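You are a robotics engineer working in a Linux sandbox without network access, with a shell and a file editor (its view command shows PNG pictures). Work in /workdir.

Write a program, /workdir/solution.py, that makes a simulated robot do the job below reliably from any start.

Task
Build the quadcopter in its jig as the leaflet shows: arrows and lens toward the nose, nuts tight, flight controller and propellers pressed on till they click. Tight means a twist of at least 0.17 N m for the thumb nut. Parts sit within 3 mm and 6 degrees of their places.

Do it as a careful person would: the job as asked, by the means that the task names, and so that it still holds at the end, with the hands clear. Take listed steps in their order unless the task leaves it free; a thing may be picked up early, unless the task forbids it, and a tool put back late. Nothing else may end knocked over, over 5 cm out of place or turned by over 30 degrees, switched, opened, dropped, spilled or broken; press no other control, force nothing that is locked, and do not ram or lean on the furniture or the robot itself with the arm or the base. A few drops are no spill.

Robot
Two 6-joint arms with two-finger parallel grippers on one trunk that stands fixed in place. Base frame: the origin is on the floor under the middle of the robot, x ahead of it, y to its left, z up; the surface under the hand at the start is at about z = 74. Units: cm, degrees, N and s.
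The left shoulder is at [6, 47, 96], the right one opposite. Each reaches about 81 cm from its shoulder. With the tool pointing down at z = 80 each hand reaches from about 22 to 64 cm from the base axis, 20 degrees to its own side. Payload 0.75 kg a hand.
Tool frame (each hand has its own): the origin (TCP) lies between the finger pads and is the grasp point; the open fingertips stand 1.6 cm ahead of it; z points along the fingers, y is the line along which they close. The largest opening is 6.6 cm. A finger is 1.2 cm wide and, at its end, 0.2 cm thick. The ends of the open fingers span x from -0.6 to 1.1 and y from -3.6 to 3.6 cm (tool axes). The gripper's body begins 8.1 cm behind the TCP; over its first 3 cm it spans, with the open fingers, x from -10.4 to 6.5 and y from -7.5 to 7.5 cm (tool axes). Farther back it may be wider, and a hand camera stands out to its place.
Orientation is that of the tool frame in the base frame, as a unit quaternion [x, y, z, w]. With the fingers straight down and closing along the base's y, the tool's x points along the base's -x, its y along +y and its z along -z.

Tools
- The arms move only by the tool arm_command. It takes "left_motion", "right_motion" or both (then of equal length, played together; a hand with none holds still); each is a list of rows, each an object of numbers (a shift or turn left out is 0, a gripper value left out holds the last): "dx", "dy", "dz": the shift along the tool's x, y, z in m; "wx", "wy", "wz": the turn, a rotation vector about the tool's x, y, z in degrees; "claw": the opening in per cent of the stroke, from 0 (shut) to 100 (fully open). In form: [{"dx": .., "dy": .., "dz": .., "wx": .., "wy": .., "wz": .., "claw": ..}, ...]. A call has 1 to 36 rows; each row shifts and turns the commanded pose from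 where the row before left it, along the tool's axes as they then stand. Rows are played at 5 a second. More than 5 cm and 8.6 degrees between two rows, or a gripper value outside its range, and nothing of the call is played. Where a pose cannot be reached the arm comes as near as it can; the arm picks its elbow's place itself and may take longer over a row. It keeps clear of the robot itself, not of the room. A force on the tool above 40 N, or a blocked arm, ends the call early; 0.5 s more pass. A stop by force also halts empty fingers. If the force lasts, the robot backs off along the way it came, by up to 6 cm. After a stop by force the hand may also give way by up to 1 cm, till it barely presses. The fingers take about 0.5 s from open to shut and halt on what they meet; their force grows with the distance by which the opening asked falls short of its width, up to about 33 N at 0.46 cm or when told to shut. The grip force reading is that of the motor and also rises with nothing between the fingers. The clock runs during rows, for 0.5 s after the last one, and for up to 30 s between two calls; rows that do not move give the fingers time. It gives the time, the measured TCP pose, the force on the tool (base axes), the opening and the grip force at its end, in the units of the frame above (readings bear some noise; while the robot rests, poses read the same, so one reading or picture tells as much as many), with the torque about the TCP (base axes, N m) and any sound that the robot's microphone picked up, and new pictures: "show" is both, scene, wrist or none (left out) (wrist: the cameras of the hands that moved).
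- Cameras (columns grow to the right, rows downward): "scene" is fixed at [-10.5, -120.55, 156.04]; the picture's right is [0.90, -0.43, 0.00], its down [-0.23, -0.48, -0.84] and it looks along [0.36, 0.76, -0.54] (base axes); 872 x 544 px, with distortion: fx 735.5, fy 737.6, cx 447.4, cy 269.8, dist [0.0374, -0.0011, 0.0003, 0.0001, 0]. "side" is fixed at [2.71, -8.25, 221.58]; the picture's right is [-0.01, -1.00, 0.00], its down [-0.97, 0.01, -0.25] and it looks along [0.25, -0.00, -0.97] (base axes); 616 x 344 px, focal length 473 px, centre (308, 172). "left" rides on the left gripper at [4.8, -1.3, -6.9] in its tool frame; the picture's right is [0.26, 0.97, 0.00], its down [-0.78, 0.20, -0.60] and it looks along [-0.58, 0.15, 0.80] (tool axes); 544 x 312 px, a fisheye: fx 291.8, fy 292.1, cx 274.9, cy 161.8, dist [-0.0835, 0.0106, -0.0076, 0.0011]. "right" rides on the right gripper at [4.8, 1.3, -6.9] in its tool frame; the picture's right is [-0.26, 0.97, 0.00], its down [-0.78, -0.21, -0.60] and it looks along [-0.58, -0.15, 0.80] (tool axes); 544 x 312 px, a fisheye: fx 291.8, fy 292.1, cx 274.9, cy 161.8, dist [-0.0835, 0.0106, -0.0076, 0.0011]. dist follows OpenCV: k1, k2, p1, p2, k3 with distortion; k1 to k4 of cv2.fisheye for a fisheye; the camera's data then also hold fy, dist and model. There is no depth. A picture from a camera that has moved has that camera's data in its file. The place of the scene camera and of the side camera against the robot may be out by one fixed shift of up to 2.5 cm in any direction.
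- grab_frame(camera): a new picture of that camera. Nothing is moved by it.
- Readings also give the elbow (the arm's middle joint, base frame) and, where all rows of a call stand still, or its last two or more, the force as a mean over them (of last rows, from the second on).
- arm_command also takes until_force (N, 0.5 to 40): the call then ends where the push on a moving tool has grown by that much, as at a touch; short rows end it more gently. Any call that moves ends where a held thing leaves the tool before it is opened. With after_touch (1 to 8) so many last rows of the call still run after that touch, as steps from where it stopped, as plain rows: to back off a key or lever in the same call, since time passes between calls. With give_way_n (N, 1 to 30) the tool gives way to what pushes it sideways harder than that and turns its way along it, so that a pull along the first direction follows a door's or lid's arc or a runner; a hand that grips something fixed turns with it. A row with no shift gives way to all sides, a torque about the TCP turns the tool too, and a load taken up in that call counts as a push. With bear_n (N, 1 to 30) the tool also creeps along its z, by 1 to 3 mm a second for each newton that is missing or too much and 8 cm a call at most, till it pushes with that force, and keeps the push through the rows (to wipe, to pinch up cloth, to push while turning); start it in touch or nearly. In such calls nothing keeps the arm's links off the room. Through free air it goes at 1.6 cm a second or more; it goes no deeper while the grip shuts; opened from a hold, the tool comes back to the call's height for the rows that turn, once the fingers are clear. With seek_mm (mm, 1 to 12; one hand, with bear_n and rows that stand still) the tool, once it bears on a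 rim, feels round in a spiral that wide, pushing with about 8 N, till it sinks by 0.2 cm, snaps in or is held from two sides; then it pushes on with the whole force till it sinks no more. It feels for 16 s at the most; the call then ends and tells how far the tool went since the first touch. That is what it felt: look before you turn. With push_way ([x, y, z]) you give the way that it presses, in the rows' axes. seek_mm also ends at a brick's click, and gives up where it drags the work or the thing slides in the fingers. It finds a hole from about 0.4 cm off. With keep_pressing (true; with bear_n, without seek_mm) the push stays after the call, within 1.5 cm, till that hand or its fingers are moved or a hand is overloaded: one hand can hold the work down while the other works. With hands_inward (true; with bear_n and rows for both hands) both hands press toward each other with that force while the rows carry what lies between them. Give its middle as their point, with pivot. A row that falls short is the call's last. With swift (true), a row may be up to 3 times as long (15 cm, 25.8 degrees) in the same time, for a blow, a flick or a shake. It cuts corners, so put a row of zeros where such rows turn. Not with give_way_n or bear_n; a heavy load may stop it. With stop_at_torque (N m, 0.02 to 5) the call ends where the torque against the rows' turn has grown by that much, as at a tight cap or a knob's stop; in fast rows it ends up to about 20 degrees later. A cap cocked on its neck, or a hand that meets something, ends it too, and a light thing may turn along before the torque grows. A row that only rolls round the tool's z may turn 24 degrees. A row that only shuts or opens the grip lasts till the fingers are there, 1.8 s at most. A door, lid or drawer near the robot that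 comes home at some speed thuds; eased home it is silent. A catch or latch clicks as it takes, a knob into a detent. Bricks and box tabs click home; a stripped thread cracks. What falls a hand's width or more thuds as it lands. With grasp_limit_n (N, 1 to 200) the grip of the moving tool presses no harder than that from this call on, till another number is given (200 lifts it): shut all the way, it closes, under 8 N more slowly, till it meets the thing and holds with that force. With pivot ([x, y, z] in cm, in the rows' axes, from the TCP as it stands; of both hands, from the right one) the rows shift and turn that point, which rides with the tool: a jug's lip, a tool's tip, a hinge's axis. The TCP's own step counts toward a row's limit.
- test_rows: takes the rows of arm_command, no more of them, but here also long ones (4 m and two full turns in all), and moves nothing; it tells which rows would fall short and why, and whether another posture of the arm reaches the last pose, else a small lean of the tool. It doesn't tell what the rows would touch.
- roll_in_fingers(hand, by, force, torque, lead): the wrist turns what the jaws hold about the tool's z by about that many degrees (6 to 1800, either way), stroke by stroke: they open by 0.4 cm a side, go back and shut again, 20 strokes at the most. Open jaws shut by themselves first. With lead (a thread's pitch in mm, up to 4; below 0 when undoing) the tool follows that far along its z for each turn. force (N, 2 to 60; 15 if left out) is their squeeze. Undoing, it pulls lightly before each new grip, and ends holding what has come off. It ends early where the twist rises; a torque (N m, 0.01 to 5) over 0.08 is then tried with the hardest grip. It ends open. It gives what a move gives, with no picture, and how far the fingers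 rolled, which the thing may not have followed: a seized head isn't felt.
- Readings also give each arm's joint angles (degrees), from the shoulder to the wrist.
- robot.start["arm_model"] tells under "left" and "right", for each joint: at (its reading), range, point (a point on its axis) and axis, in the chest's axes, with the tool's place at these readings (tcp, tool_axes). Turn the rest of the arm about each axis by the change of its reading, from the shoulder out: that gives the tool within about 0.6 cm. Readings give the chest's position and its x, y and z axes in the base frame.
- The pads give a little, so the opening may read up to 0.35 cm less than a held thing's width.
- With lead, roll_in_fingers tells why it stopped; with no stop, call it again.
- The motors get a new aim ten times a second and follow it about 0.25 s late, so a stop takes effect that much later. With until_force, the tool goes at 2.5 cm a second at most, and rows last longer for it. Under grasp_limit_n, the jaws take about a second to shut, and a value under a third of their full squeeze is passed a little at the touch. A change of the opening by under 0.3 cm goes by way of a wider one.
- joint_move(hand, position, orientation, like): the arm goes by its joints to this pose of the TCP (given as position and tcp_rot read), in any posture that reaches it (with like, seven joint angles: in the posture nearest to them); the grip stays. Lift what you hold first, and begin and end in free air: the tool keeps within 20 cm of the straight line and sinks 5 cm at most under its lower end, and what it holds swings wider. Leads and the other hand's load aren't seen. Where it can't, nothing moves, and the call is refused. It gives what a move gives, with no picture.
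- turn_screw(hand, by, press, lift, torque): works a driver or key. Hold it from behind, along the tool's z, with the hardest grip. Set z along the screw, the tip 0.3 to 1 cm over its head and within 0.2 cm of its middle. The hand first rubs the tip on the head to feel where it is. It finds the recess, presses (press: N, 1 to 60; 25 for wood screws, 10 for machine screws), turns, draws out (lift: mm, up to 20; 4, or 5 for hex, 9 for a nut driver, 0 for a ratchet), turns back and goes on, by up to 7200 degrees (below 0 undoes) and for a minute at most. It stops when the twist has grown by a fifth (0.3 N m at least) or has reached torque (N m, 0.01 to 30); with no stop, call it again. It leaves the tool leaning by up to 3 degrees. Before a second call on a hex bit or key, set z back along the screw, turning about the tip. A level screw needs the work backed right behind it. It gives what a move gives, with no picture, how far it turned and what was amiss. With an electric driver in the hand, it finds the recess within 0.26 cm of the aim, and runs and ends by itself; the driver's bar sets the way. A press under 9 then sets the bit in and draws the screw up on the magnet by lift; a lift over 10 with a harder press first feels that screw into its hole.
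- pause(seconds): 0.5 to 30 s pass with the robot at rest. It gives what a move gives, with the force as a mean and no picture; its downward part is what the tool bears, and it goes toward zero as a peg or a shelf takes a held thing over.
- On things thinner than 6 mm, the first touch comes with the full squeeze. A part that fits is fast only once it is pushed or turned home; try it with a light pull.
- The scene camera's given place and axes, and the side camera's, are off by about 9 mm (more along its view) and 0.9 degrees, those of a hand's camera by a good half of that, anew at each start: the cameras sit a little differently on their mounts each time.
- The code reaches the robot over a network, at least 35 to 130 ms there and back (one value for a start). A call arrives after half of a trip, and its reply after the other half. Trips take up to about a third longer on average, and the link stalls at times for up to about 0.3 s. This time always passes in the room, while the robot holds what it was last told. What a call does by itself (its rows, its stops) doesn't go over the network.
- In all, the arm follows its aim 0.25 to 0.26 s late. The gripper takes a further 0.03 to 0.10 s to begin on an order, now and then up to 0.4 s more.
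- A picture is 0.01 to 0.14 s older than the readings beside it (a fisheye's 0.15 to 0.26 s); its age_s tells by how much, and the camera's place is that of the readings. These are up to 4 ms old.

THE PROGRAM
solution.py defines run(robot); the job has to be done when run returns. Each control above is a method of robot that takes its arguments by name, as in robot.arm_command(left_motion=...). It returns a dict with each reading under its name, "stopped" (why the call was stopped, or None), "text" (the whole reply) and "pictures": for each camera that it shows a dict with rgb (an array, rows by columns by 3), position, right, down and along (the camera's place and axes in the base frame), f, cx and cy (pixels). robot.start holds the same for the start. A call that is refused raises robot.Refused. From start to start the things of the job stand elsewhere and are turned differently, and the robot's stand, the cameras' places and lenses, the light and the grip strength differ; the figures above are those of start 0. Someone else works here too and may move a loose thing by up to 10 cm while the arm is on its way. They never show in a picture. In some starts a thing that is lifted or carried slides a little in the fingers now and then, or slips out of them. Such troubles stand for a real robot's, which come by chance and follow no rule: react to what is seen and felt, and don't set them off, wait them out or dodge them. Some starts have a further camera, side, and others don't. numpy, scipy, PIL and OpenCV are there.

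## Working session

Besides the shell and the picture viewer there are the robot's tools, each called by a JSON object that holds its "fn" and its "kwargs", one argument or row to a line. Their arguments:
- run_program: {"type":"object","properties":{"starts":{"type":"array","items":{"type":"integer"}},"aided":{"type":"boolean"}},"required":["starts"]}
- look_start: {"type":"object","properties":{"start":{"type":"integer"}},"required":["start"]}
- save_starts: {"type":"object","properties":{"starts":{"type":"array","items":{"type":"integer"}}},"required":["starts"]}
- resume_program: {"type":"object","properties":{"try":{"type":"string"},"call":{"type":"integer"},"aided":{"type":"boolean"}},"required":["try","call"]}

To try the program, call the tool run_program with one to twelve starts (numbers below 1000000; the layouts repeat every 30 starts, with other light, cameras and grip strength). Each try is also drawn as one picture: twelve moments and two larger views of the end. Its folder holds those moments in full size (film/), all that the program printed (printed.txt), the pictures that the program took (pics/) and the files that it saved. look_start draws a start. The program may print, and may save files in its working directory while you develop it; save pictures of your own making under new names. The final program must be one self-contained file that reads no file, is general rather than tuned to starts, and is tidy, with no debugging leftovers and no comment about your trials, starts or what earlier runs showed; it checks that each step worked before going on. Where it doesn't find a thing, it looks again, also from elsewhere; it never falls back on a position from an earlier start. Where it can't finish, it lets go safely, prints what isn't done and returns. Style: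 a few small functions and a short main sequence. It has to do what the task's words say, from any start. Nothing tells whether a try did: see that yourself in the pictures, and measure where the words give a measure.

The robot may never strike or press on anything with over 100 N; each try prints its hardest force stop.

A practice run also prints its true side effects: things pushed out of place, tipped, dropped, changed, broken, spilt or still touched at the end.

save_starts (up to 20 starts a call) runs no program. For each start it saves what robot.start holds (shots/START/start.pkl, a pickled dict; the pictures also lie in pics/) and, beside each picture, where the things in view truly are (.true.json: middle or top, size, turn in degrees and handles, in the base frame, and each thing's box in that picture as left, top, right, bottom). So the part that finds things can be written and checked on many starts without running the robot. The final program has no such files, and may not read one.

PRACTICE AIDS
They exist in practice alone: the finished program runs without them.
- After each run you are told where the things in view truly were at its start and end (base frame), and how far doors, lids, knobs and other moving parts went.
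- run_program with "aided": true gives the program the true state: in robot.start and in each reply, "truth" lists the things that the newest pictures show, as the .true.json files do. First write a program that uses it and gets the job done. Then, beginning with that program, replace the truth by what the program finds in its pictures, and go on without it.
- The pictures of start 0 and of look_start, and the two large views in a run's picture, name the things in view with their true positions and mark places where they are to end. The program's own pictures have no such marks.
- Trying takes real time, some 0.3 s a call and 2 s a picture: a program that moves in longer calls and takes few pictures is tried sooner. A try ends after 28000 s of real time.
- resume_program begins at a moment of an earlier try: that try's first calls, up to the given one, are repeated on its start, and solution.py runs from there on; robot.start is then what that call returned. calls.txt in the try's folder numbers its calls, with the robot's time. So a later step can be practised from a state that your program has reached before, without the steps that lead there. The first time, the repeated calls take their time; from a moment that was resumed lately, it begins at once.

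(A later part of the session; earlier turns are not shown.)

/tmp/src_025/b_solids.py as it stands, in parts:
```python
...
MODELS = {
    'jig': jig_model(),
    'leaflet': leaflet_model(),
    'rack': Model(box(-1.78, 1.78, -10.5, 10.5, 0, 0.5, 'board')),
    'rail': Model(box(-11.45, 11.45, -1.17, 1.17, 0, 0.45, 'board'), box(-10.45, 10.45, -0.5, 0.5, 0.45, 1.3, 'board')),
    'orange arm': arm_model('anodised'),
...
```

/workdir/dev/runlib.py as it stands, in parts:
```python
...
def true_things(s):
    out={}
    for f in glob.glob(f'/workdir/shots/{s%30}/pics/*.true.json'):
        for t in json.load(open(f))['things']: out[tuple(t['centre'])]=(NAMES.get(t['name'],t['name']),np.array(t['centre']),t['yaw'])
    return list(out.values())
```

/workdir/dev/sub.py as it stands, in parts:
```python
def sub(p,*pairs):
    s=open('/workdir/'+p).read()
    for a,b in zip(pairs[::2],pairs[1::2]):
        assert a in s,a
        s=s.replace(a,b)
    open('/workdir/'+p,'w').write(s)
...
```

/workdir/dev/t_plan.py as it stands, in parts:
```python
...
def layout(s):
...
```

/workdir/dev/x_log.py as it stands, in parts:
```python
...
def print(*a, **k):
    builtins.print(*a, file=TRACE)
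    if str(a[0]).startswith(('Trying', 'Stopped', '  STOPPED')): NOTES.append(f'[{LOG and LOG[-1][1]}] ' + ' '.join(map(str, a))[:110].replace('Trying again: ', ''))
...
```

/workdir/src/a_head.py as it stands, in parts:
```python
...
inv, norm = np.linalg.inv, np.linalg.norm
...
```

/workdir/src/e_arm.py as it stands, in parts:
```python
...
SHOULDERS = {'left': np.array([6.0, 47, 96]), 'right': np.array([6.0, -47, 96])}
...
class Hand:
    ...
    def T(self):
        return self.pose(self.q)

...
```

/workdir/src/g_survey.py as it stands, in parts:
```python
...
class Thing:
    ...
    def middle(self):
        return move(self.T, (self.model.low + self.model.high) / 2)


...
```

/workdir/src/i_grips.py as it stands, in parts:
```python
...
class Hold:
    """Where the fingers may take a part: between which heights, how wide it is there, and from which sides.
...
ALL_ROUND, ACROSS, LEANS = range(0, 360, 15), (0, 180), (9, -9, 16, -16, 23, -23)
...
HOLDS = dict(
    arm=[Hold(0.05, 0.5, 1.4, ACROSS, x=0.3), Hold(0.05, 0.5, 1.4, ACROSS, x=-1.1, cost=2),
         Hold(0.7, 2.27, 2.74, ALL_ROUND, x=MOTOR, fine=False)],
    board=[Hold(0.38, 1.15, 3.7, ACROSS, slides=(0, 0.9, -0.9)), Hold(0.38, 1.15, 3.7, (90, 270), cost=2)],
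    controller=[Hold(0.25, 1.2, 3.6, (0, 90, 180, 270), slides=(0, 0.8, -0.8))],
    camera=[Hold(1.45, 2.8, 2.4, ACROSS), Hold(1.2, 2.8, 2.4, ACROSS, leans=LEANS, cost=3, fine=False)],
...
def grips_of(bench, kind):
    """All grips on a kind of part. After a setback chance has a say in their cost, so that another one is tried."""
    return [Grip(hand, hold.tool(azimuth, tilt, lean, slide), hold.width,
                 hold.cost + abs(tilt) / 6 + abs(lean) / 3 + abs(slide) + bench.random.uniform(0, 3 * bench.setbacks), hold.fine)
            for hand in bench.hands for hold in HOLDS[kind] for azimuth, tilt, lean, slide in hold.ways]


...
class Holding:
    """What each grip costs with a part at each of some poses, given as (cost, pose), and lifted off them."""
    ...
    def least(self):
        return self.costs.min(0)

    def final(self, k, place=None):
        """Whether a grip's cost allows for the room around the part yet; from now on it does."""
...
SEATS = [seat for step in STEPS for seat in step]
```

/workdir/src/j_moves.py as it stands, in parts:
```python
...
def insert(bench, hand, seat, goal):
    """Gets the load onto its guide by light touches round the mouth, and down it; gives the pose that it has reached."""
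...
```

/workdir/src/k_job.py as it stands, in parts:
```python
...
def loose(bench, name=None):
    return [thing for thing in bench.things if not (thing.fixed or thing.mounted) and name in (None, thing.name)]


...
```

```bash
cd /workdir && cat src/j_moves.py
```

```text
# ---------------------------------------------------------------- picking up and setting down

HELD_DOUBT = np.array([0.12, 0.05, 0.12, 1.0, 2.5, 1.0])


def distance(A, B, model):
    """The most that any point of a model moves between two poses."""
    corners = model.ends[:, 0]
    return norm(move(A, corners) - move(B, corners), axis=1).max()


def see_load(bench, hand, view, fresh=False):
    """Finds how a fresh load lies in the fingers, or whether one has slid since; gives how far it has."""
    thing, tool = hand.load, view.T @ inv(hand.camera)
    pads, fits = tool @ pose((PAD_MIDDLE, 0, 1.1)), []
    for scale, reach, handicap in ((0.01, 2, 0.2 * fresh), (1, 12, 0.1), (4, 36, 0.25)):
        fit = Fit(view, [(thing.model, tool @ hand.held)], pads, scale * HELD_DOUBT, bench.bodies(thing), reach, 2.0)
        fits.append((fit.score - handicap, fit))
        if scale == 1 and max(fits[0][1].score, fit.score) > 0.55:
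            break
    merit, fit = max(fits, key=lambda item: item[0])
    print('    load', [round(f.score, 2) for _, f in fits], fit.count, to_vector(inv(pads) @ fit.T).round(2))  #D
    before = hand.held
    if merit > 0.2:
        hand.held = inv(tool) @ fit.T @ inv(pads) @ tool @ hand.held
    thing.T = tool @ hand.held
    return distance(before, hand.held, thing.model)


def see_thing(bench, hand, thing, reach):
    before = thing.T  #D
    fit = observe(thing, hand.look(), bench.bodies(thing), reach)
    print('    see', thing.name, round(fit.score, 2), fit.count, to_vector(inv(before) @ thing.T).round(2))  #D
    return fit.score


def pick(bench, thing, grip):
    """Takes a thing with a grip, looking at it on the way in."""
    hand, planned = grip.hand, thing.T
    above = (hand.reach(lifted(backed(planned @ grip.tool, back), up)) for back, up in ((6, 0), (4, 0), (2, 2), (0, 3)))
    bench.go(hand, next((q for q in above if q is not None), None), OPEN)
    thing.doubt = KINDS[thing.kind].doubt
    if see_thing(bench, hand, thing, 24) < 0.35:
        raise Lost(thing, 'is not where it was')
    room = finger_room(thing.T @ grip.tool, grip.width, bench.bodies(thing))
    if not room or hand.reach(thing.T @ grip.tool) is None:
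        raise Mishap(f'the {thing.name} needs another grip')
    hand.line(lifted(thing.T @ grip.tool, 2.0), opening=grip.width + 2 * max(room - 0.15, 0.25))
    if see_thing(bench, hand, thing, 10) < 0.35:
        raise Lost(thing, 'is not under the fingers')
    hand.close_in(thing.T @ grip.tool)
    if see_thing(bench, hand, thing, 8) < 0.3:
        raise Lost(thing, 'is not between the fingers')
    held = inv(hand.T) @ thing.T
    hand.fingers(0)
    print('    opening', hand.opening, 'held', to_vector(grip.tool @ held).round(2))  #D
    if abs(hand.opening - grip.width + 0.1) > 0.35:
        hand.fingers(grip.width + 2 * room)
        raise Lost(thing, 'was missed')
    thing.source = thing.T
    hand.load, hand.width, hand.held = thing, grip.width, pose((0, inv(grip.tool)[1, 3] - held[1, 3], 0)) @ held
    draw_up(bench, hand)
    see_load(bench, hand, hand.look(), fresh=True)


def load_pose(hand):
    return hand.T @ hand.held


def draw_up(bench, hand):
    """Lifts the hand straight up, and its load clear of the posts."""
    x, y, z = move(inv(bench.jig.T), load_pose(hand)[:3, 3]) if hand.load else (0, 0, np.inf)
    hand.line(lifted(hand.T, max(2.5, (POST_TOP + 1 - z) * (max(abs(x), abs(y)) < 4))))


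def lower(hand, goal, height):
    """Steps the load down to a height over a pose; gives how far off that it ends."""
    hand.step(lifted(goal, height) @ inv(hand.held), steady=True)
    miss = (load_pose(hand) - lifted(goal, height))[:3, 3]
    print('    lower %.2f' % height, (10 * miss).round(1), hand.reply[f'{hand.side}_contact_force'])  #D
    return miss


def descend(hand, goal, depths):
    """Lowers the load to ever greater depths under a pose for as long as it follows; gives the depth reached."""
    for depth in depths:
        lag = lower(hand, goal, -depth)[2]
        if lag > (0.26 if depth < 1 else 0.6):
            break
    return depth - lag


def carry(bench, hand, goal, height):
    """Brings the load to a height over its goal, and looks how it lies in the fingers then."""
    for _ in range(3):
        bench.go(hand, hand.reach(lifted(goal, height) @ inv(hand.held)))
        view = hand.look()
        if see_load(bench, hand, view) < 0.5:
            break
    return view


def open_up(bench, hand, thing):
    """Takes back any push, and opens the fingers round a thing as far as there is room."""
    hand.relax()
    hand.fingers(hand.opening + 2 * np.clip(finger_room(hand.T, hand.opening, bench.bodies(thing)), 0.3, 0.55))


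def let_go(bench, hand, thing):
    if hand.load:
        thing.T, hand.load = load_pose(hand), None
    thing.doubt = KINDS[thing.kind].doubt
    open_up(bench, hand, thing)
    hand.line(lifted(hand.T, 3.5))


def set_down(bench, hand, spot):
    thing = hand.load
    carry(bench, hand, spot, 2.5)
    hand.step(lifted(spot, 1.0) @ inv(hand.held))
    descend(hand, spot, (-0.2, 0.15, 0.4, 0.65))
    let_go(bench, hand, thing)
    if see_thing(bench, hand, thing, 12) < 0.35:
        raise Lost(thing, 'is not where it was put')


# ---------------------------------------------------------------- mounting a part

PLAY = dict(board=(0.08, 0.08, 0.04, 0.3, 0.3, 1), arm=(0.12, 0.12, 0.08, 0.5, 0.4, 2))
PITCH, THREAD, NUT_WIDTH = 0.07, 0.42, HOLDS['nut'][0].width
FREE_TWIST, LEAST_TWIST = 0.08, 0.17


def see_goal(bench, view, seat, goal):
    """A goal as this picture shows it: by the jig, and by the seat's carrier, since that has some play."""
    built = [thing for thing in bench.things if thing.mounted and thing.kind not in ('arm', 'propeller')]
    fit = Fit(view, [thing.body for thing in built], bench.jig.T, (0.15, 0.15, 0.1, 0.2, 0.2, 0.3), bench.bodies(*built), 8)
    print('    jig', round(fit.score, 2), fit.count, to_vector(inv(bench.jig.T) @ fit.T).round(2))  #D
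    shift = fit.T @ inv(bench.jig.T) if fit.score > 0.35 else np.eye(4)
    if seat.carrier:
        carrier = min((thing for thing in bench.things if thing.mounted and thing.kind == seat.carrier),
                      key=lambda thing: norm((thing.T - goal)[:2, 3]))
        T = shift @ carrier.T
        fit = Fit(view, [(carrier.model, T)], T, PLAY[seat.carrier], bench.bodies(carrier), 14, 2.0)
        print('    carrier', round(fit.score, 2), fit.count, to_vector(inv(T) @ fit.T).round(2))  #D
        shift = fit.T @ inv(carrier.T) if fit.score > 0.35 else shift
    return shift @ goal


def line_up(bench, hand, seat, goal, drifts):
    """Rehearses the way down just above the guide and notes the hand's drift; gives the guide's mouth as seen."""
    mouth = lifted(see_goal(bench, carry(bench, hand, goal, seat.entry + 1.4), seat, goal), seat.entry)
    for _ in range(2):
        aim = pose(-np.mean(drifts, 0)) @ mouth
        hand.step(lifted(aim, 1.4) @ inv(hand.held))
        drifts.append(lower(hand, aim, 0.35))
        view = hand.look()
        see_load(bench, hand, view)
        mouth = lifted(see_goal(bench, view, seat, goal), seat.entry)
    return mouth


def feel_mouth(hand, mouth, drift):
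    """Touches the guide beside its middle. A picture errs most along its line of sight, so the mouth is moved that way."""
    aim = pose(0.3 * unit(hand.T[:3, 1] * (1, 1, 0)) - drift) @ mouth
    hand.step(lifted(aim, 0.85) @ inv(hand.held))
    depth = descend(hand, aim, (0.35, 0.6, 0.85)) + drift[2]
    sight = (load_pose(hand) - hand.T @ hand.camera)[:3, 3]
    print('   mouth lies deeper by', round(depth, 2))  #D
    return pose(-depth * np.r_[np.clip(0.7 * sight[:2] / sight[2], -0.8, 0.8), 1]) @ mouth if depth < 0.55 else mouth


def insert(bench, hand, seat, goal):
    """Gets the load onto its guide by light touches round the mouth, and down it; gives the pose that it has reached."""
    depths = [0.37] + [depth for depth in (0.7, 1.5, 2.5, 3.5) if depth < seat.travel - 0.1] + [seat.travel + 0.3]
    drifts = [np.zeros(3)]
    for attempt in range(48):
        if attempt % 8 == 0:
            mouth = feel_mouth(hand, line_up(bench, hand, seat, goal, drifts), np.mean(drifts, 0))
        offset = rot('z', 137.5 * attempt) @ (0.032 * attempt ** 0.5, 0, 0) - np.mean(drifts, 0) * (1, 1, 0)
        aim = pose(offset) @ mouth @ flat(0, 0, 0, 0.15 * attempt ** 0.5 * np.sin(attempt))
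        hand.step(lifted(aim, 0.85) @ inv(hand.held))
        depth = descend(hand, aim, depths)
        print('   attempt', attempt, 'offset', (10 * (aim - mouth)[:2, 3]).round(1), 'depth', round(depth, 2))  #D
        if (seat.carrier and hand.clicked) or depth > max(0.13, min(0.7 * seat.travel, seat.travel - 0.15) if seat.carrier else seat.travel - 0.2):
            return lifted(aim, -seat.travel)
    raise Mishap(f'the {seat.name} does not go on')


def click_on(bench, hand, seat, goal):
    """Puts the load on its carrier and presses it ever harder till it clicks."""
    hand.sounds = ''
    try:
        reached = insert(bench, hand, seat, goal)
        for depth in (0.6, 0.9, 1.2, 1.6, 2.0):
            if not hand.clicked:
                lower(hand, reached, -depth)
    except Mishap:
        if not hand.clicked:
            raise
    if not hand.clicked:
        raise Mishap(f'the {seat.name} does not click')


def longest_arc(bench, hand, nut, seated, tool):
    """The longest run of yaws through which a hand can turn a nut clockwise, with the tool at this pose to it."""
    yaws, points = np.arange(360, -360, -5), gripper_points(NUT_WIDTH + 0.7)
    tools = np.array([seated @ flat(0, 0, 0, yaw) @ tool for yaw in yaws])
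    free = np.minimum(hand.margins(tools), hand.margins(lifted(tools, 2.5))).min(-1) > 3
    for k in np.flatnonzero(free[:72]):
        free[k::72] = clearance(move(tools[k], points), bench.bodies(nut), 0.3) > 0.1
    yaws = max(np.split(yaws, np.flatnonzero(~(free[1:] & free[:-1])) + 1), key=len)
    return yaws[len(yaws) // 16::3][:19] if len(yaws) > 1 else np.zeros(1)


def turn(hand, axis, tool, yaws):
    """Turns what the fingers hold through some yaws, following its thread; gives the twist at the end."""
    hand.follow(backward(hand.side, np.array([axis @ flat(0, 0, PITCH * yaw / 360, yaw) @ tool for yaw in yaws])), swift=True)
    way = hand.T[:3, 2]
    return np.dot(hand.reply[f'{hand.side}_wrist_torque'], way) / way[2]


def start_nut(bench, hand, seat, goal):
    """Puts a nut on its post and turns it till its thread has caught."""
    yaws = longest_arc(bench, hand, hand.load, goal, inv(hand.held))
    goal = goal @ flat(0, 0, 0, yaws[0])
    insert(bench, hand, seat, goal)
    nut, axis = hand.load, lifted(flat(*load_pose(hand)[:3, 3], yaw_of(goal)), -0.2)
    nut.T, hand.load = lifted(goal, THREAD), None
    turn(hand, axis, inv(hand.held), yaws - yaws[0])
    let_go(bench, hand, nut)


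def take_nut(bench, hand, nut, seated, tool):
    """Grips a nut on its post with the tool at this pose to its seat; gives the nut's pose."""
    bench.go(hand, hand.reach(lifted(seated @ tool, 2.3)), NUT_WIDTH + 1)
    nut.T, nut.doubt = flat(*nut.T[:3, 3], yaw_of(seated)), np.diag(np.square([0.1, 0.1, 0.05, 0.1, 0.1, 0.01]))
    if see_thing(bench, hand, nut, 14) < 0.3:
        raise Lost(nut, 'has come off its post')
    axis = flat(*nut.T[:2, 3], max(nut.T[2, 3], seated[2, 3]), yaw_of(seated))
    hand.close_in(axis @ tool, 0.2)
    hand.fingers(0)
    return axis


def tighten(bench, nut, seated):
    """Screws a nut down stroke by stroke, till the twist has twice been high enough above that of its free run."""
    ways = [(hand, tool, longest_arc(bench, hand, nut, seated, tool))
            for hand in bench.hands for tool in (HOLDS['nut'][0].tool(0, tilt, 0, 0) for tilt in TILTS if abs(tilt) < 40)]
    hand, tool, yaws = max(ways, key=lambda way: np.log(len(way[2])) - tilt_of(way[1]) / 35)
    if len(yaws) < 3:
        raise Unfinished('a nut is out of reach')
    twists, stroke = [FREE_TWIST] * 4, yaws[0] - yaws[-1]
    print('   strokes', hand.side, round(tilt_of(tool)), stroke)  #D
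    for _ in range(9 * 360 // stroke):
        axis, slips = take_nut(bench, hand, nut, seated, flat(0, 0, 0, yaws[0]) @ tool), 0
        n = len(twists)  #D
        for piece in np.array_split(yaws[1:], (len(yaws) + 1) // 3):
            twists.append(turn(hand, lifted(axis, -0.1 - PITCH * yaws[0] / 360), tool, piece))
            rises = twists - np.minimum(np.median(twists), FREE_TWIST + 0.04)
            tight, slips = (rises > LEAST_TWIST + 0.01).sum() > 1, slips + (slips > 0 or rises[-1] > 0.12)
            if tight or slips > 2 or hand.opening < NUT_WIDTH - 0.3:
                break
        print('    stroke z %.2f' % (nut.T[2, 3] - seated[2, 3]), np.round(twists[n:], 2), hand.opening)  #D
        open_up(bench, hand, nut)
        hand.step(lifted(hand.T, 1.8))
        if tight:
            return hand
        nut.T = lifted(nut.T, max(-PITCH * stroke / 360, seated[2, 3] - nut.T[2, 3]))
    raise Lost(nut, 'does not come tight')


def check_seat(bench, hand, thing, seat, goal):
    """Makes sure by a picture that a part sits in its place."""
    view = hand.look()
    thing.T = seen = see_goal(bench, view, seat, goal)
    thing.doubt = np.diag(np.square([0.15, 0.15, 0.15, 1.5, 1.5, 3]))
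    fit = observe(thing, view, bench.bodies(thing))
    off = to_vector(inv(seen) @ thing.T)
    print('   check', thing.name, round(fit.score, 2), fit.count, off.round(2))  #D
    if seat.carrier: return  #D
    if fit.score < 0.3 or norm(off[:3]) > 0.45 or norm(off[3:5]) > 6:
        raise Lost(thing, 'does not sit in its place')


def note_done(bench, thing, seat, goal):
    thing.T, thing.mounted, bench.setbacks = goal, True, 0
    bench.filled.append(SEATS.index(seat))


def screw_down(bench, nut, seat, goal):
    check_seat(bench, tighten(bench, nut, goal), nut, seat, goal)
    note_done(bench, nut, seat, goal)


def mount(bench, hand, seat, goal):
    """Fits the load to its seat."""
    thing = hand.load
    checkpoint(bench, 'picked ' + thing.name)  #D
    if thing.kind == 'nut':
        start_nut(bench, hand, seat, goal)
        screw_down(bench, thing, seat, goal)
    elif seat.carrier:
        click_on(bench, hand, seat, goal)
        hand.load = None
        note_done(bench, thing, seat, goal)
        let_go(bench, hand, thing)
        check_seat(bench, hand, thing, seat, goal); thing.T = goal  #D
    else:
        insert(bench, hand, seat, goal)
        let_go(bench, hand, thing)
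        check_seat(bench, hand, thing, seat, goal)
        note_done(bench, thing, seat, goal)
```

```bash
cd /workdir && cat dev/x_log.py dev/x_job.py dev/build.py dev/t_plan.py dev/runlib.py dev/show.py dev/calls.py dev/fake.py dev/sub.py
```

```text
import pickle, time, base64, zlib, traceback
np.set_printoptions(suppress=True, linewidth=200, precision=3)
LOG, POINTS, STATE = [], [], None
import builtins, resource
NOTES, TRACE = [], open('trace.txt', 'w', buffering=1)
def print(*a, **k):
    builtins.print(*a, file=TRACE)
    if str(a[0]).startswith(('Trying', 'Stopped', '  STOPPED')): NOTES.append(f'[{LOG and LOG[-1][1]}] ' + ' '.join(map(str, a))[:110].replace('Trying again: ', ''))
def summary(robot, bench):
    builtins.print('; '.join(NOTES[:14]), f'| filled {len(bench.filled)} cpu {time.process_time():.0f} rss {resource.getrusage(0).ru_maxrss // 1000}')
class Logged:
    def __init__(s, robot):
        s.r = robot; s.start = robot.start; s.Refused = robot.Refused; s.n = 0; s.t = robot.start['t']
    def __getattr__(s, name):
        def call(**k):
            o = getattr(s.r, name)(**k); s.n += 1; s.t = o.get('t', s.t)
            LOG.append(('call', s.n, name, {a: len(b) * [0] if 'motion' in a else b for a, b in k.items()}, {a: b for a, b in o.items() if a not in ('pictures', 'text')}))
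            if o.get('stopped') and 'touch' not in o['stopped']: print('  STOPPED', s.n, name, o['stopped'][:150])
            return o
        return call
_look = Hand.look
def look(self, *a, **k):
    v = _look(self, *a, **k); v.n = self.robot.n; v.side = self.side
    LOG.append(('view', self.robot.n, self.side, dict(T=v.T, raw=v.raw, opening=self.opening, camera=self.camera, gain=v.gain, pic={a: b for a, b in self.reply['pictures'][self.side].items() if a != 'rgb'})))
    return v
Hand.look = look
_play = Hand.play
def play(self, aims, *a, **k):
    r0, a0 = self.raw, self.aim
    o = _play(self, aims, *a, **k)
    LOG.append(('play', self.robot.n, self.side, dict(raw0=r0, aim0=a0, aim=self.aim, raw=self.raw, heading=self.heading.copy(), q=self.q)))
    return o
Hand.play = play
_fit = Fit.__init__
def _name(m): return next((k for k, v in MODELS.items() if v is m), None)
def fit_init(self, view, *a, **k):
    _fit(self, view, *a, **k)
    if hasattr(view, 'n') and hasattr(self, 'last'):
        LOG.append(('fit', view.n, view.side, dict(names=[_name(m) for m, T in self.bodies], T=self.T, score=self.score, count=self.count, pixels=self.last.pixels.astype(np.float16), good=self.agreement > .4, body=self.T @ self.bodies[0][1])))
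Fit.__init__ = fit_init
def state_of(bench):
    things = list(bench.things)
    if bench.jig and bench.jig not in things: things.append(bench.jig)
    def enc(x):
        if isinstance(x, Thing):
            if x not in things: things.append(x)
            return ('@thing', things.index(x))
        if isinstance(x, Hand): return ('@hand', bench.hands.index(x))
        if isinstance(x, Model): return ('@model', _name(x))
        if isinstance(x, list): return [enc(y) for y in x]
        if isinstance(x, tuple): return tuple(enc(y) for y in x)
        if isinstance(x, dict): return {k: enc(y) for k, y in x.items()}
        return x
    d = lambda o, skip: {k: enc(v) for k, v in vars(o).items() if k not in skip}
    s = dict(bench=d(bench, ('hands', 'robot', 'views')), hands=[d(h, ('robot', 'reply')) for h in bench.hands])
    s['bench']['bare'] = ('@bits', np.packbits(bench.bare))
    s['things'] = [d(t, ()) for t in things]; s['n'] = getattr(bench.hands[0].robot, 'n', 0)
    return pickle.loads(pickle.dumps(s))
def restore(bench, s):
    things = [Thing(t['name'], t['T']) for t in s['things']]
    def dec(x):
        if isinstance(x, tuple) and len(x) == 2 and isinstance(x[0], str) and x[0][:1] == '@':
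            if x[0] == '@bits': return np.unpackbits(x[1])[:CELLS[0] * CELLS[1]].reshape(CELLS) > 0
            return things[x[1]] if x[0] == '@thing' else bench.hands[x[1]] if x[0] == '@hand' else MODELS[x[1]]
        if isinstance(x, list): return [dec(y) for y in x]
        if isinstance(x, tuple): return tuple(dec(y) for y in x)
        if isinstance(x, dict): return {k: dec(y) for k, y in x.items()}
        return x
    for o, d in [(bench, s['bench']), *zip(bench.hands, s['hands']), *zip(things, s['things'])]:
        for k, v in d.items(): setattr(o, k, dec(v))
    bench.hands[0].robot.n = s['n']
def checkpoint(bench, label):
    s = state_of(bench); POINTS.append((label, s)); print(f"[{s['n']}] t={bench.hands[0].robot.t:.0f} {label}")
    if 'MISHAP' in label: save()
def save(**more):
    pickle.dump(dict(log=LOG, points=POINTS, **more), open('log.pkl', 'wb'))
def begin(robot):
    robot = Logged(robot)
    if STATE:
        pic = dict(rgb=np.zeros((9, 9, 3), np.uint8), f=1, fy=1, cx=1, cy=1, dist=[0] * 4, right=(1, 0, 0), down=(0, 1, 0), along=(0, 0, 1), position=(0, 0, 0))
        robot.start = dict(robot.start, pictures=dict(left=pic, right=pic))
    bench = Bench(robot)
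    if STATE: restore(bench, pickle.loads(zlib.decompress(base64.b64decode(STATE))))
    return robot, bench

def run(robot):
    robot, bench = begin(robot)
    try:
        try:
            if not STATE:
                survey(bench, [view for hand in bench.hands for view in learn_arm(bench, hand)])
            elif bench.lost or any(hand.load for hand in bench.hands):
                recover(bench, [next(seat for k, seat in enumerate(SEATS) if k not in bench.filled)])
            for step in STEPS:
                fill(bench, step)
        except (Unfinished, Mishap) as trouble:
            print(f'Stopped, as {trouble}. Not mounted:', ', '.join(seat.name for k, seat in enumerate(SEATS) if k not in bench.filled))
        withdraw(bench)
    except Exception:
        traceback.print_exc(file=__import__('sys').stdout)
    finally:
        save()
        summary(robot, bench)
"""build.py [extra files] [--state file.pkl | run:label]"""
import sys,glob,pickle,zlib,base64
sys.path.insert(0,'/workdir/dev')
def source(extra=()):
    return ''.join(open(f).read() for f in sorted(glob.glob('/workdir/src/*.py')))+''.join('\n'+open(f).read() for f in extra)
if __name__=='__main__':
    a=sys.argv[1:]; st=None
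    if '--state' in a:
        k=a.index('--state'); w=a[k+1]; a=a[:k]
        if w.endswith('.pkl'): st=pickle.load(open(w,'rb'))
        else:
            d,label=w.split(':'); d=sorted(glob.glob('/workdir/runs/'+d+('' if '_' in d else '_*')))[0]
            st=[s for l,s in pickle.load(open(d+'/log.pkl','rb'))['points'] if (str(s['n'])==label if label.isdigit() else label in l)][-1]
        print('resume at call',st['n'])
    s=source(a).rstrip()+'\n'
    if st: s=s.replace('STATE = [], [], None','STATE = [], [], '+repr(base64.b64encode(zlib.compress(pickle.dumps(st)))))
    compile(s,'solution.py','exec'); open('/workdir/solution.py','w').write(s)
import sys; sys.path.insert(0,'/workdir/dev')
from runlib import *
import lib
log=[]
def pick(bench,thing,grip): grip.hand.load=thing
def set_down(bench,hand,spot): hand.load.T=spot; hand.load=None
def mount(bench,hand,seat,goal):
    if seat.name=='nut':
        ways=[(h,t,longest_arc(bench,h,hand.load,goal,t)) for h in bench.hands for t in (HOLDS['nut'][0].tool(0,tilt,0,0) for tilt in TILTS if abs(tilt)<40)]
        h,t,y=max(ways,key=lambda way:np.log(len(way[2]))-tilt_of(way[1])/35); log.append(f'n{h.side[0]}{tilt_of(t):.0f}/{y[0]-y[-1]:.0f}')
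    note_done(bench,hand.load,seat,goal); hand.load=None
def pr(*a):
    if a[0]=='  relay' or a[3]>9: log.append(f'{a[0][2].upper()}:{a[1][:9]}({a[3]:.0f},{a[5]})')
vars(lib).update(pick=pick,set_down=set_down,mount=mount,print=pr,checkpoint=lambda *a:0)
J=pickle.load(open('/workdir/dev/jigs.pkl','rb')); base=pickle.load(open('/tmp/found0.pkl','rb'))
def layout(s):
    b=Bench(Logged(Fake(s))); restore(b,base); j=np.array([46.1 if J[s][0]<48.3 else 50.5,J[s][1]]); b.jig.T=flat(*j,TABLE)
    b.things=[b.jig,Thing('rail',flat(*j+(-6.5,22.8),TABLE)),Thing('rack',flat(*j+(3.5,-27.5),TABLE))]; rng=np.random.default_rng(s)
    for h in b.hands: h.errors=h.errors.copy(); h.errors[:6]=rng.normal(0,2,6)
    for n,p,y in true_things(s):
        if n not in MODELS: continue
        t=Thing(n,np.eye(4)); R=rot('z',y+(0 if 'arm' in n else 90))@(rot('y',-6.75) if 'arm' in n and p[2]<76 else np.eye(3)); t.T=pose(p-R@t.middle,R); b.things.append(t)
    b.bare=(abs(cell_centres()-(47,0))<(22,64)).all(-1)
    for T in [T for c,T in free_spots(b,Thing('nut',np.eye(4))) if c<1 and T[2,3]<74.1][::-1]:
        if len(loose(b,'nut'))<4 and rng.random()<.05 and all(norm(T[:2,3]-o.T[:2,3])>5 for o in loose(b)): b.things.append(Thing('nut',T))
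    return b
if __name__=='__main__':
  for s in map(int,sys.argv[1:]):
    b=layout(s); t0=time.time(); log.clear()
    try:
        for step in STEPS:
            while seats := [seat for seat in step if SEATS.index(seat) not in b.filled]:
                advance(b, seats)
                if len(log)>40: raise Mishap('loop')
    except Mishap as e: log.append(f'FAIL {e}')
    print(s,b.jig.T[:2,3].round(1),*log,round(time.time()-t0),flush=True)
from lib import *
import os,re,json
from fake import Fake
exec(open('/workdir/dev/x_log.py').read().split('_look = ')[0].replace("open('trace.txt', 'w', buffering=1)",'sys.stdout')); _s=open('/workdir/dev/x_log.py').read()
exec('def _name(m): return next((k for k, v in MODELS.items() if v is m), None)\n'+_s[_s.index('def state_of'):])
class Run:
    def __init__(s,d):
        s.d=d if d.startswith('/') else sorted(glob.glob('/workdir/runs/'+d+('' if '_' in d else '_*')))[0]
        s.data=pickle.load(open(s.d+'/log.pkl','rb')); s.log=s.data['log']; s.points=s.data['points']; s.start=int(re.search(r'start(\d+)',s.d).group(1))
        fs=[f for f in glob.glob(s.d+'/pics/*.png') if re.search(r'/\d+_(left|right).png',f) and not os.path.basename(f).startswith('000_')]
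        fs.sort(key=lambda f:int(os.path.basename(f).split('_')[0])); s.meta=[e for e in s.log if e[0]=='view']
        s.files=fs[len(fs)-len(s.meta):] if len(s.meta) else []
    def bench(s,k=-1):
        b=Bench(Logged(Fake(s.start%30)))
        if isinstance(k,str): k=[i for i,p in enumerate(s.points) if k in p[0]][-1]
        restore(b,s.points[k][1])
        if len(b.hands[0].errors)==19:
            for h in b.hands: h.errors=h.errors[:18]; h.sightings=[(a,T@pose((0,0,-.4)),w) for a,T,w in h.sightings]
            calibrate(b)
        return b
    def view(s,i,b=None):
        _,n,side,m=s.meta[i]; v=View(dict(m['pic'],rgb=cv2.imread(s.files[i])[...,::-1].copy()),m['gain'])
        v.T,v.raw,v.side,v.n,v.opening,cam=m['T'],m['raw'],side,n,m['opening'],m['camera']
        if b: v.hand=h=b.hands[side=='right']; v.T=h.camera_at(v.raw); cam=h.camera
        v.cam=cam; v.tool=v.T@inv(cam); v.hide(fingers_model(round(v.opening,1)),inv(cam),3); return v
    def views(s,b=None): return [s.view(i,b) for i in range(len(s.meta))]
    def at(s,n): return int(np.argmin([abs(e[1]-n) for e in s.meta]))
    def calls(s): return [e for e in s.log if e[0]=='call']
def image(v,sc=1): return draw(v,[],sc)
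NAMES={'orange motor arm':'orange arm','silver motor arm':'silver arm','nose camera':'camera','red spacer':'spacer'}
def true_things(s):
    out={}
    for f in glob.glob(f'/workdir/shots/{s%30}/pics/*.true.json'):
        for t in json.load(open(f))['things']: out[tuple(t['centre'])]=(NAMES.get(t['name'],t['name']),np.array(t['centre']),t['yaw'])
    return list(out.values())
"""show.py run first_call last_call [cols] [scale] [-p plain] [-c crop]"""
import sys; sys.path.insert(0,'/workdir/dev')
from runlib import *
a=[x for x in sys.argv[1:] if x[0]!='-']; r=Run(a[0]); lo,hi=int(a[1]),int(a[2]); cols=int(a[3]) if len(a)>3 else 3; sc=float(a[4]) if len(a)>4 else 1.15
ims=[];lab=[]
for i,e in enumerate(r.meta):
    if not lo<=e[1]<=hi: continue
    im=cv2.resize(np.clip(cv2.imread(r.files[i])*np.float32(e[3]['gain']*np.ones(3))[::-1],0,255).astype(np.uint8),None,fx=sc,fy=sc,interpolation=cv2.INTER_CUBIC); l=f'{e[1]}{e[2][0]}'
    fits=[f[3] for f in r.log if f[0]=='fit' and f[1]==e[1]][-3:]
    for f in fits if '-p' not in sys.argv else []:
        l+=f" {f['score']:.2f}"
        for p,g in zip(f['pixels'],f['good']): cv2.circle(im,tuple(np.rint(((p+.5)*sc-.5)*16).astype(int).tolist()),11,(0,255,0) if g else (255,0,255),-1,cv2.LINE_AA,4)
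    im=im[::-1,::-1]
    if '-c' in sys.argv: im=im[int(20*sc):int(290*sc),int(135*sc):int(405*sc)]
    ims.append(im.copy()); lab.append(l)
mont(ims,cols,labels=lab)
import sys; sys.path.insert(0,'/workdir/dev')
from runlib import *
r=Run(sys.argv[1]); lo,hi=int(sys.argv[2]),int(sys.argv[3]); plays={e[1]:e for e in r.log if e[0]=='play'}
for c in r.calls():
    if lo<=c[1]<=hi:
        s=c[3].get('hand') or ('left' if 'left_motion' in c[3] else 'right'); o=c[4]
        if c[2]=='joint_move': aim=np.array(c[3]['position'])
        elif c[1] in plays: aim=forward(s,plays[c[1]][3]['aim'])[:3,3]
        else: aim=np.full(3,np.nan)
        print(c[1],c[2][:5],s[0],len(c[3].get(s+'_motion',[])),'%.1f'%o['t'],o[s+'_position'],'aim-pos',(aim-o[s+'_position']).round(2),'q6',o[s+'_joint angles'][-1],'F',o[s+'_contact_force'],'M',o[s+'_wrist_torque'],'w',o[s+'_width'],o.get('heard') or '',o['stopped'] or '')
"""kinematic stand-in for the robot, to catch plain bugs offline"""
from lib import *
class Fake:
    class Refused(Exception): pass
    def __init__(s,n=0):
        s.start=pickle.load(open(f'/workdir/shots/{n}/start.pkl','rb')); s.t=0; s.w={h:6.6 for h in SHOULDERS}
        s.q={h:np.delete(s.start[h+'_joint angles'],2)*READING_SIGNS[h] for h in SHOULDERS}
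    def reply(s):
        o=dict(s.start); o['t']=s.t
        for h in SHOULDERS:
            T=forward(h,s.q[h]); o[h+'_position']=T[:3,3].round(2); o[h+'_tcp_rot']=Rotation.from_matrix(T[:3,:3]).as_quat().round(3); o[h+'_joint angles']=np.insert(s.q[h]*READING_SIGNS[h],2,0).round(1); o[h+'_width']=s.w[h]
        return o
    def arm_command(s,**k):
        for h in SHOULDERS:
            for r in k.get(h+'_motion',[]):
                s.q[h]=backward(h,forward(h,s.q[h])@from_vector(np.array([r.get(a,0) for a in 'dx dy dz wx wy wz'.split()])*(100,100,100,1,1,1))); s.t+=.2
        s.t+=.6; return s.reply()
    def joint_move(s,**k): s.t+=.8; return s.reply()
def sub(p,*pairs):
    s=open('/workdir/'+p).read()
    for a,b in zip(pairs[::2],pairs[1::2]):
        assert a in s,a
        s=s.replace(a,b)
    open('/workdir/'+p,'w').write(s)
def between(p,a,b,new):
    s=open('/workdir/'+p).read(); i=s.index(a); j=s.index(b,i+1) if b else len(s)
    open('/workdir/'+p,'w').write(s[:i]+new+s[j:])
```

```bash
cd /workdir && python3 - <<'E'
import sys; sys.path.insert(0,'dev')
from sub import *
sub('dev/t_plan.py',"rng.normal(0,2,6)","rng.normal(0,1,6)*(1.2,.7,.7,3,1.2,3)",
"if len(loose(b,'nut'))<4 and rng.random()<.05 and","if len(loose(b,'nut'))<4 and rng.random()<.05 and min(norm(T[:2,3]-x[:2]) for x in SHOULDERS.values())<62 and")
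E
(python3 dev/t_plan.py 1 8 13 19 21 > /tmp/p1.txt 2>&1 &) ; python3 dev/t_plan.py 25 5 2 22 24 29; sleep 3; cat /tmp/p1.txt
python3 - <<'E'
import sys; sys.path.insert(0,'/workdir/dev')
from runlib import *
for s in range(30):
    out=[]
    for n,p,y in true_things(s):
        d=min(norm(p[:2]-x[:2]) for x in SHOULDERS.values())
        if d>65 and n in MODELS: out.append(f'{n}({p[0]:.0f},{p[1]:.0f},z{p[2]:.1f},yaw{y:.0f}) {d:.1f}')
    print(s,out)
E
```

```text
25 [46.1 -2.6] R:silver ar(5,0) R:silver ar(3,0) R:flight co(6,19) nr0/270 nl13/135 nr13/135 nl24/90 R:white pro(21,42) FAIL no way was found to bring a white propeller to its place 12
5 [46.1  7.2] R:power boa(6,0) R:camera(22,44) nl0/270 nl0/270 nl0/270 nl13/135 R:white pro(15,40) 10
2 [50.5 12.8] R:orange ar(2,0) R:flight co(10,46) M:spacer(14,46) R:spacer(1,0) R:spacer(13,46) M:top plate(14,46) nl0/270 nl0/270 nl0/270 M:nut(10,46) nl7/120 M:white pro(11,13) R:orange pr(20,21) 10
22 [50.5  1.8] R:silver ar(9,0) R:silver ar(10,0) R:orange ar(6,0) R:power boa(6,0) M:spacer(9,39) nl7/120 nr24/120 nl24/90 nr34/90 8
24 [46.1 -3. ] R:silver ar(6,0) R:orange ar(8,0) R:silver ar(2,0) M:spacer(10,43) nr0/270 nr7/120 nr19/90 nr7/135 R:orange pr(7,9) R:orange pr(13,23) 12
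29 [46.1 -2.8] R:orange ar(8,0) R:silver ar(4,0) R:silver ar(4,0) FAIL no way was found to bring a flight controller to its place 5
1 [50.5 12.2] R:orange ar(2,0) R:power boa(2,0) R:flight co(1,0) R:camera(1,0) M:spacer(11,46) R:spacer(1,0) nl0/270 nl0/270 nl0/270 nl13/135 M:orange pr(11,43) FAIL no way was found to bring a white propeller to its place 13
8 [46.1  7.2] R:power boa(4,0) nl0/270 nl0/270 nl0/270 FAIL no nut is to be seen 8
13 [50.5 -8.4] R:silver ar(4,0) R:silver ar(4,0) R:flight co(11,34) nr0/270 nr7/165 nr7/135 nr19/90 R:white pro(16,16) R:orange pr(18,30) FAIL no way was found to bring a orange propeller to its place 11
19 [46.1  2. ] R:silver ar(6,0) R:orange ar(4,0) nl0/270 nl13/135 nr7/120 nr19/90 R:orange pr(9,16) FAIL no way was found to bring a orange propeller to its place 10
21 [46.1  7. ] nl0/270 nl0/270 nl0/270 nl13/135 R:white pro(21,40) FAIL no way was found to bring a orange propeller to its place 9
0 ['spacer(61,-5,z75.3,yaw-32) 69.6', 'orange propeller(66,20,z74.9,yaw138) 65.5']
1 ['silver arm(72,38,z75.8,yaw171) 67.1', 'white propeller(64,16,z74.9,yaw-5) 65.7', 'orange propeller(53,-1,z75.0,yaw106) 65.6']
2 ['spacer(66,-6,z75.3,yaw5) 73.2', 'orange propeller(65,18,z75.0,yaw44) 65.9', 'orange propeller(66,-21,z74.9,yaw179) 65.6', 'flight controller(72,-20,z74.6,yaw93) 71.7']
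3 []
4 ['white propeller(68,-28,z74.9,yaw170) 65.1']
5 ['camera(65,-5,z75.4,yaw168) 72.4', 'white propeller(72,-22,z74.9,yaw-37) 70.0']
6 ['spacer(65,14,z75.3,yaw90) 67.9']
7 ['white propeller(60,8,z74.9,yaw-14) 66.6']
8 ['spacer(65,-17,z75.3,yaw-54) 65.9', 'spacer(64,-7,z75.3,yaw-166) 70.3', 'orange propeller(72,-26,z74.9,yaw12) 69.0']
9 ['spacer(62,-10,z75.3,yaw27) 67.2']
10 ['orange arm(58,0,z75.8,yaw-44) 70.0', 'spacer(73,-33,z75.3,yaw-20) 68.3']
11 ['spacer(65,-19,z75.3,yaw-11) 65.7']
12 ['spacer(68,-27,z75.3,yaw147) 65.4', 'white propeller(59,-9,z74.9,yaw-176) 65.7']
13 ['orange propeller(61,5,z74.9,yaw90) 68.7', 'orange propeller(76,-32,z74.9,yaw-2) 71.7', 'flight controller(66,-12,z74.6,yaw-144) 69.0']
14 ['spacer(69,-28,z75.3,yaw-88) 65.6', 'white propeller(70,27,z74.9,yaw108) 67.3']
15 ['flight controller(56,-2,z74.6,yaw-51) 67.1']
16 ['spacer(62,-9,z75.3,yaw104) 67.6']
17 ['orange propeller(60,-2,z74.9,yaw161) 69.7', 'flight controller(62,8,z74.6,yaw173) 68.1']
18 ['orange propeller(66,21,z74.9,yaw97) 65.0']
19 ['spacer(61,-10,z75.3,yaw-78) 65.9', 'orange propeller(60,5,z75.0,yaw-14) 68.1']
20 []
21 ['white propeller(73,-23,z74.9,yaw-25) 70.9', 'orange propeller(60,9,z75.0,yaw-23) 66.0']
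22 ['spacer(64,6,z75.3,yaw55) 71.3']
23 []
24 ['spacer(63,-3,z75.3,yaw-158) 71.7', 'spacer(63,-15,z75.3,yaw162) 65.5', 'orange propeller(71,-36,z74.9,yaw-152) 65.8']
25 ['white propeller(74,-29,z74.9,yaw-31) 70.0', 'white propeller(63,2,z74.9,yaw178) 72.3']
26 ['orange propeller(67,-20,z74.9,yaw-18) 66.8']
27 ['silver arm(64,6,z76.2,yaw72) 70.7']
28 ['white propeller(61,10,z74.9,yaw2) 66.4', 'white propeller(73,35,z74.9,yaw-33) 67.7']
29 ['flight controller(63,-3,z74.6,yaw-133) 71.8']
```

```bash
cd /workdir && cat > /tmp/far.py <<'E'
import sys; sys.path.insert(0,'/workdir/dev')
from t_plan import *
if len(sys.argv)>1: HOLDS['propeller'].append(Hold(0.25,1.33,1.58,[a+b for a in (0,180) for b in (15,-15,30,-30)],leans=(0,)+LEANS,cost=5,fine=False))
for s in range(30):
    b=layout(s); quad=[(MODELS[x.name],b.jig.T@x.T) for x in SEATS[:16]]; out=[]
    for t in loose(b):
        d=min(norm(t.middle[:2]-x[:2]) for x in SHOULDERS.values())
        if d<66: continue
        g=grips_of(b,t.kind); res=[]
        for bodies in ([],b.bodies(t),b.bodies(t)+quad*(t.kind!='arm')):
            h=Holding(g,[(0,t.T)],3,bodies)
            for k in np.flatnonzero(h.least<np.inf): h.final(k)
            res.append(f'{(h.least<np.inf).sum()}/{h.least.min():.0f}')
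        out.append(f'{t.kind[:4]}{d:.0f} '+' '.join(res)+' |')
    if out: print(s,*out,flush=True)
E
python3 /tmp/far.py > /tmp/f1.txt & python3 /tmp/far.py 1 | grep prop > /tmp/f2.txt; wait; cat /tmp/f1.txt; echo; cat /tmp/f2.txt
```

```text
0 spac70 27/3 22/3 9/3 |
1 arm67 90/2 90/2 90/2 |
2 spac73 1/8 1/8 1/8 | cont72 4/5 3/5 3/5 |
5 came72 4/12 4/12 4/12 | prop70 23/7 23/7 23/7 |
6 spac68 40/2 36/2 30/2 |
7 prop67 27/6 20/7 4/8 |
8 spac70 19/3 19/3 19/3 | prop69 0/inf 0/inf 0/inf |
9 spac67 50/2 49/2 49/2 |
10 arm70 27/2 24/2 24/2 | spac68 35/2 35/2 35/2 |
13 prop69 27/7 27/7 27/7 | prop72 0/inf 0/inf 0/inf | cont69 19/3 11/3 0/inf |
14 prop67 50/3 50/3 50/3 |
15 cont67 30/2 26/2 16/2 |
16 spac68 46/2 46/2 41/2 |
17 prop70 29/6 23/7 5/7 | cont68 21/3 10/3 3/3 |
19 prop68 13/7 12/8 2/9 |
21 prop71 7/10 3/10 3/10 |
22 spac71 9/4 7/5 1/6 |
24 spac72 7/5 7/5 1/7 |
25 prop70 16/8 11/8 11/8 | prop72 0/inf 0/inf 0/inf |
26 prop67 44/6 43/6 43/6 |
27 arm71 27/3 27/3 27/3 |
28 prop66 40/6 37/6 13/6 | prop68 15/7 15/7 15/7 |
29 cont72 7/5 7/5 0/inf |

5 came72 4/12 4/12 4/12 | prop70 93/6 75/6 75/6 |
7 prop67 140/5 91/6 19/6 |
8 spac70 19/3 19/3 19/3 | prop69 25/9 25/9 25/9 |
13 prop69 115/6 104/6 104/6 | prop72 4/14 4/14 4/14 | cont69 19/3 11/3 0/inf |
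14 prop67 200/3 199/3 199/3 |
17 prop70 112/6 64/7 7/7 | cont68 21/3 10/3 3/3 |
19 prop68 78/6 63/7 7/8 |
21 prop71 41/7 23/8 23/8 |
25 prop70 67/6 49/6 49/6 | prop72 12/11 10/11 0/inf |
26 prop67 190/5 161/5 161/5 |
28 prop66 187/5 165/5 58/5 | prop68 94/6 87/6 87/6 |
```

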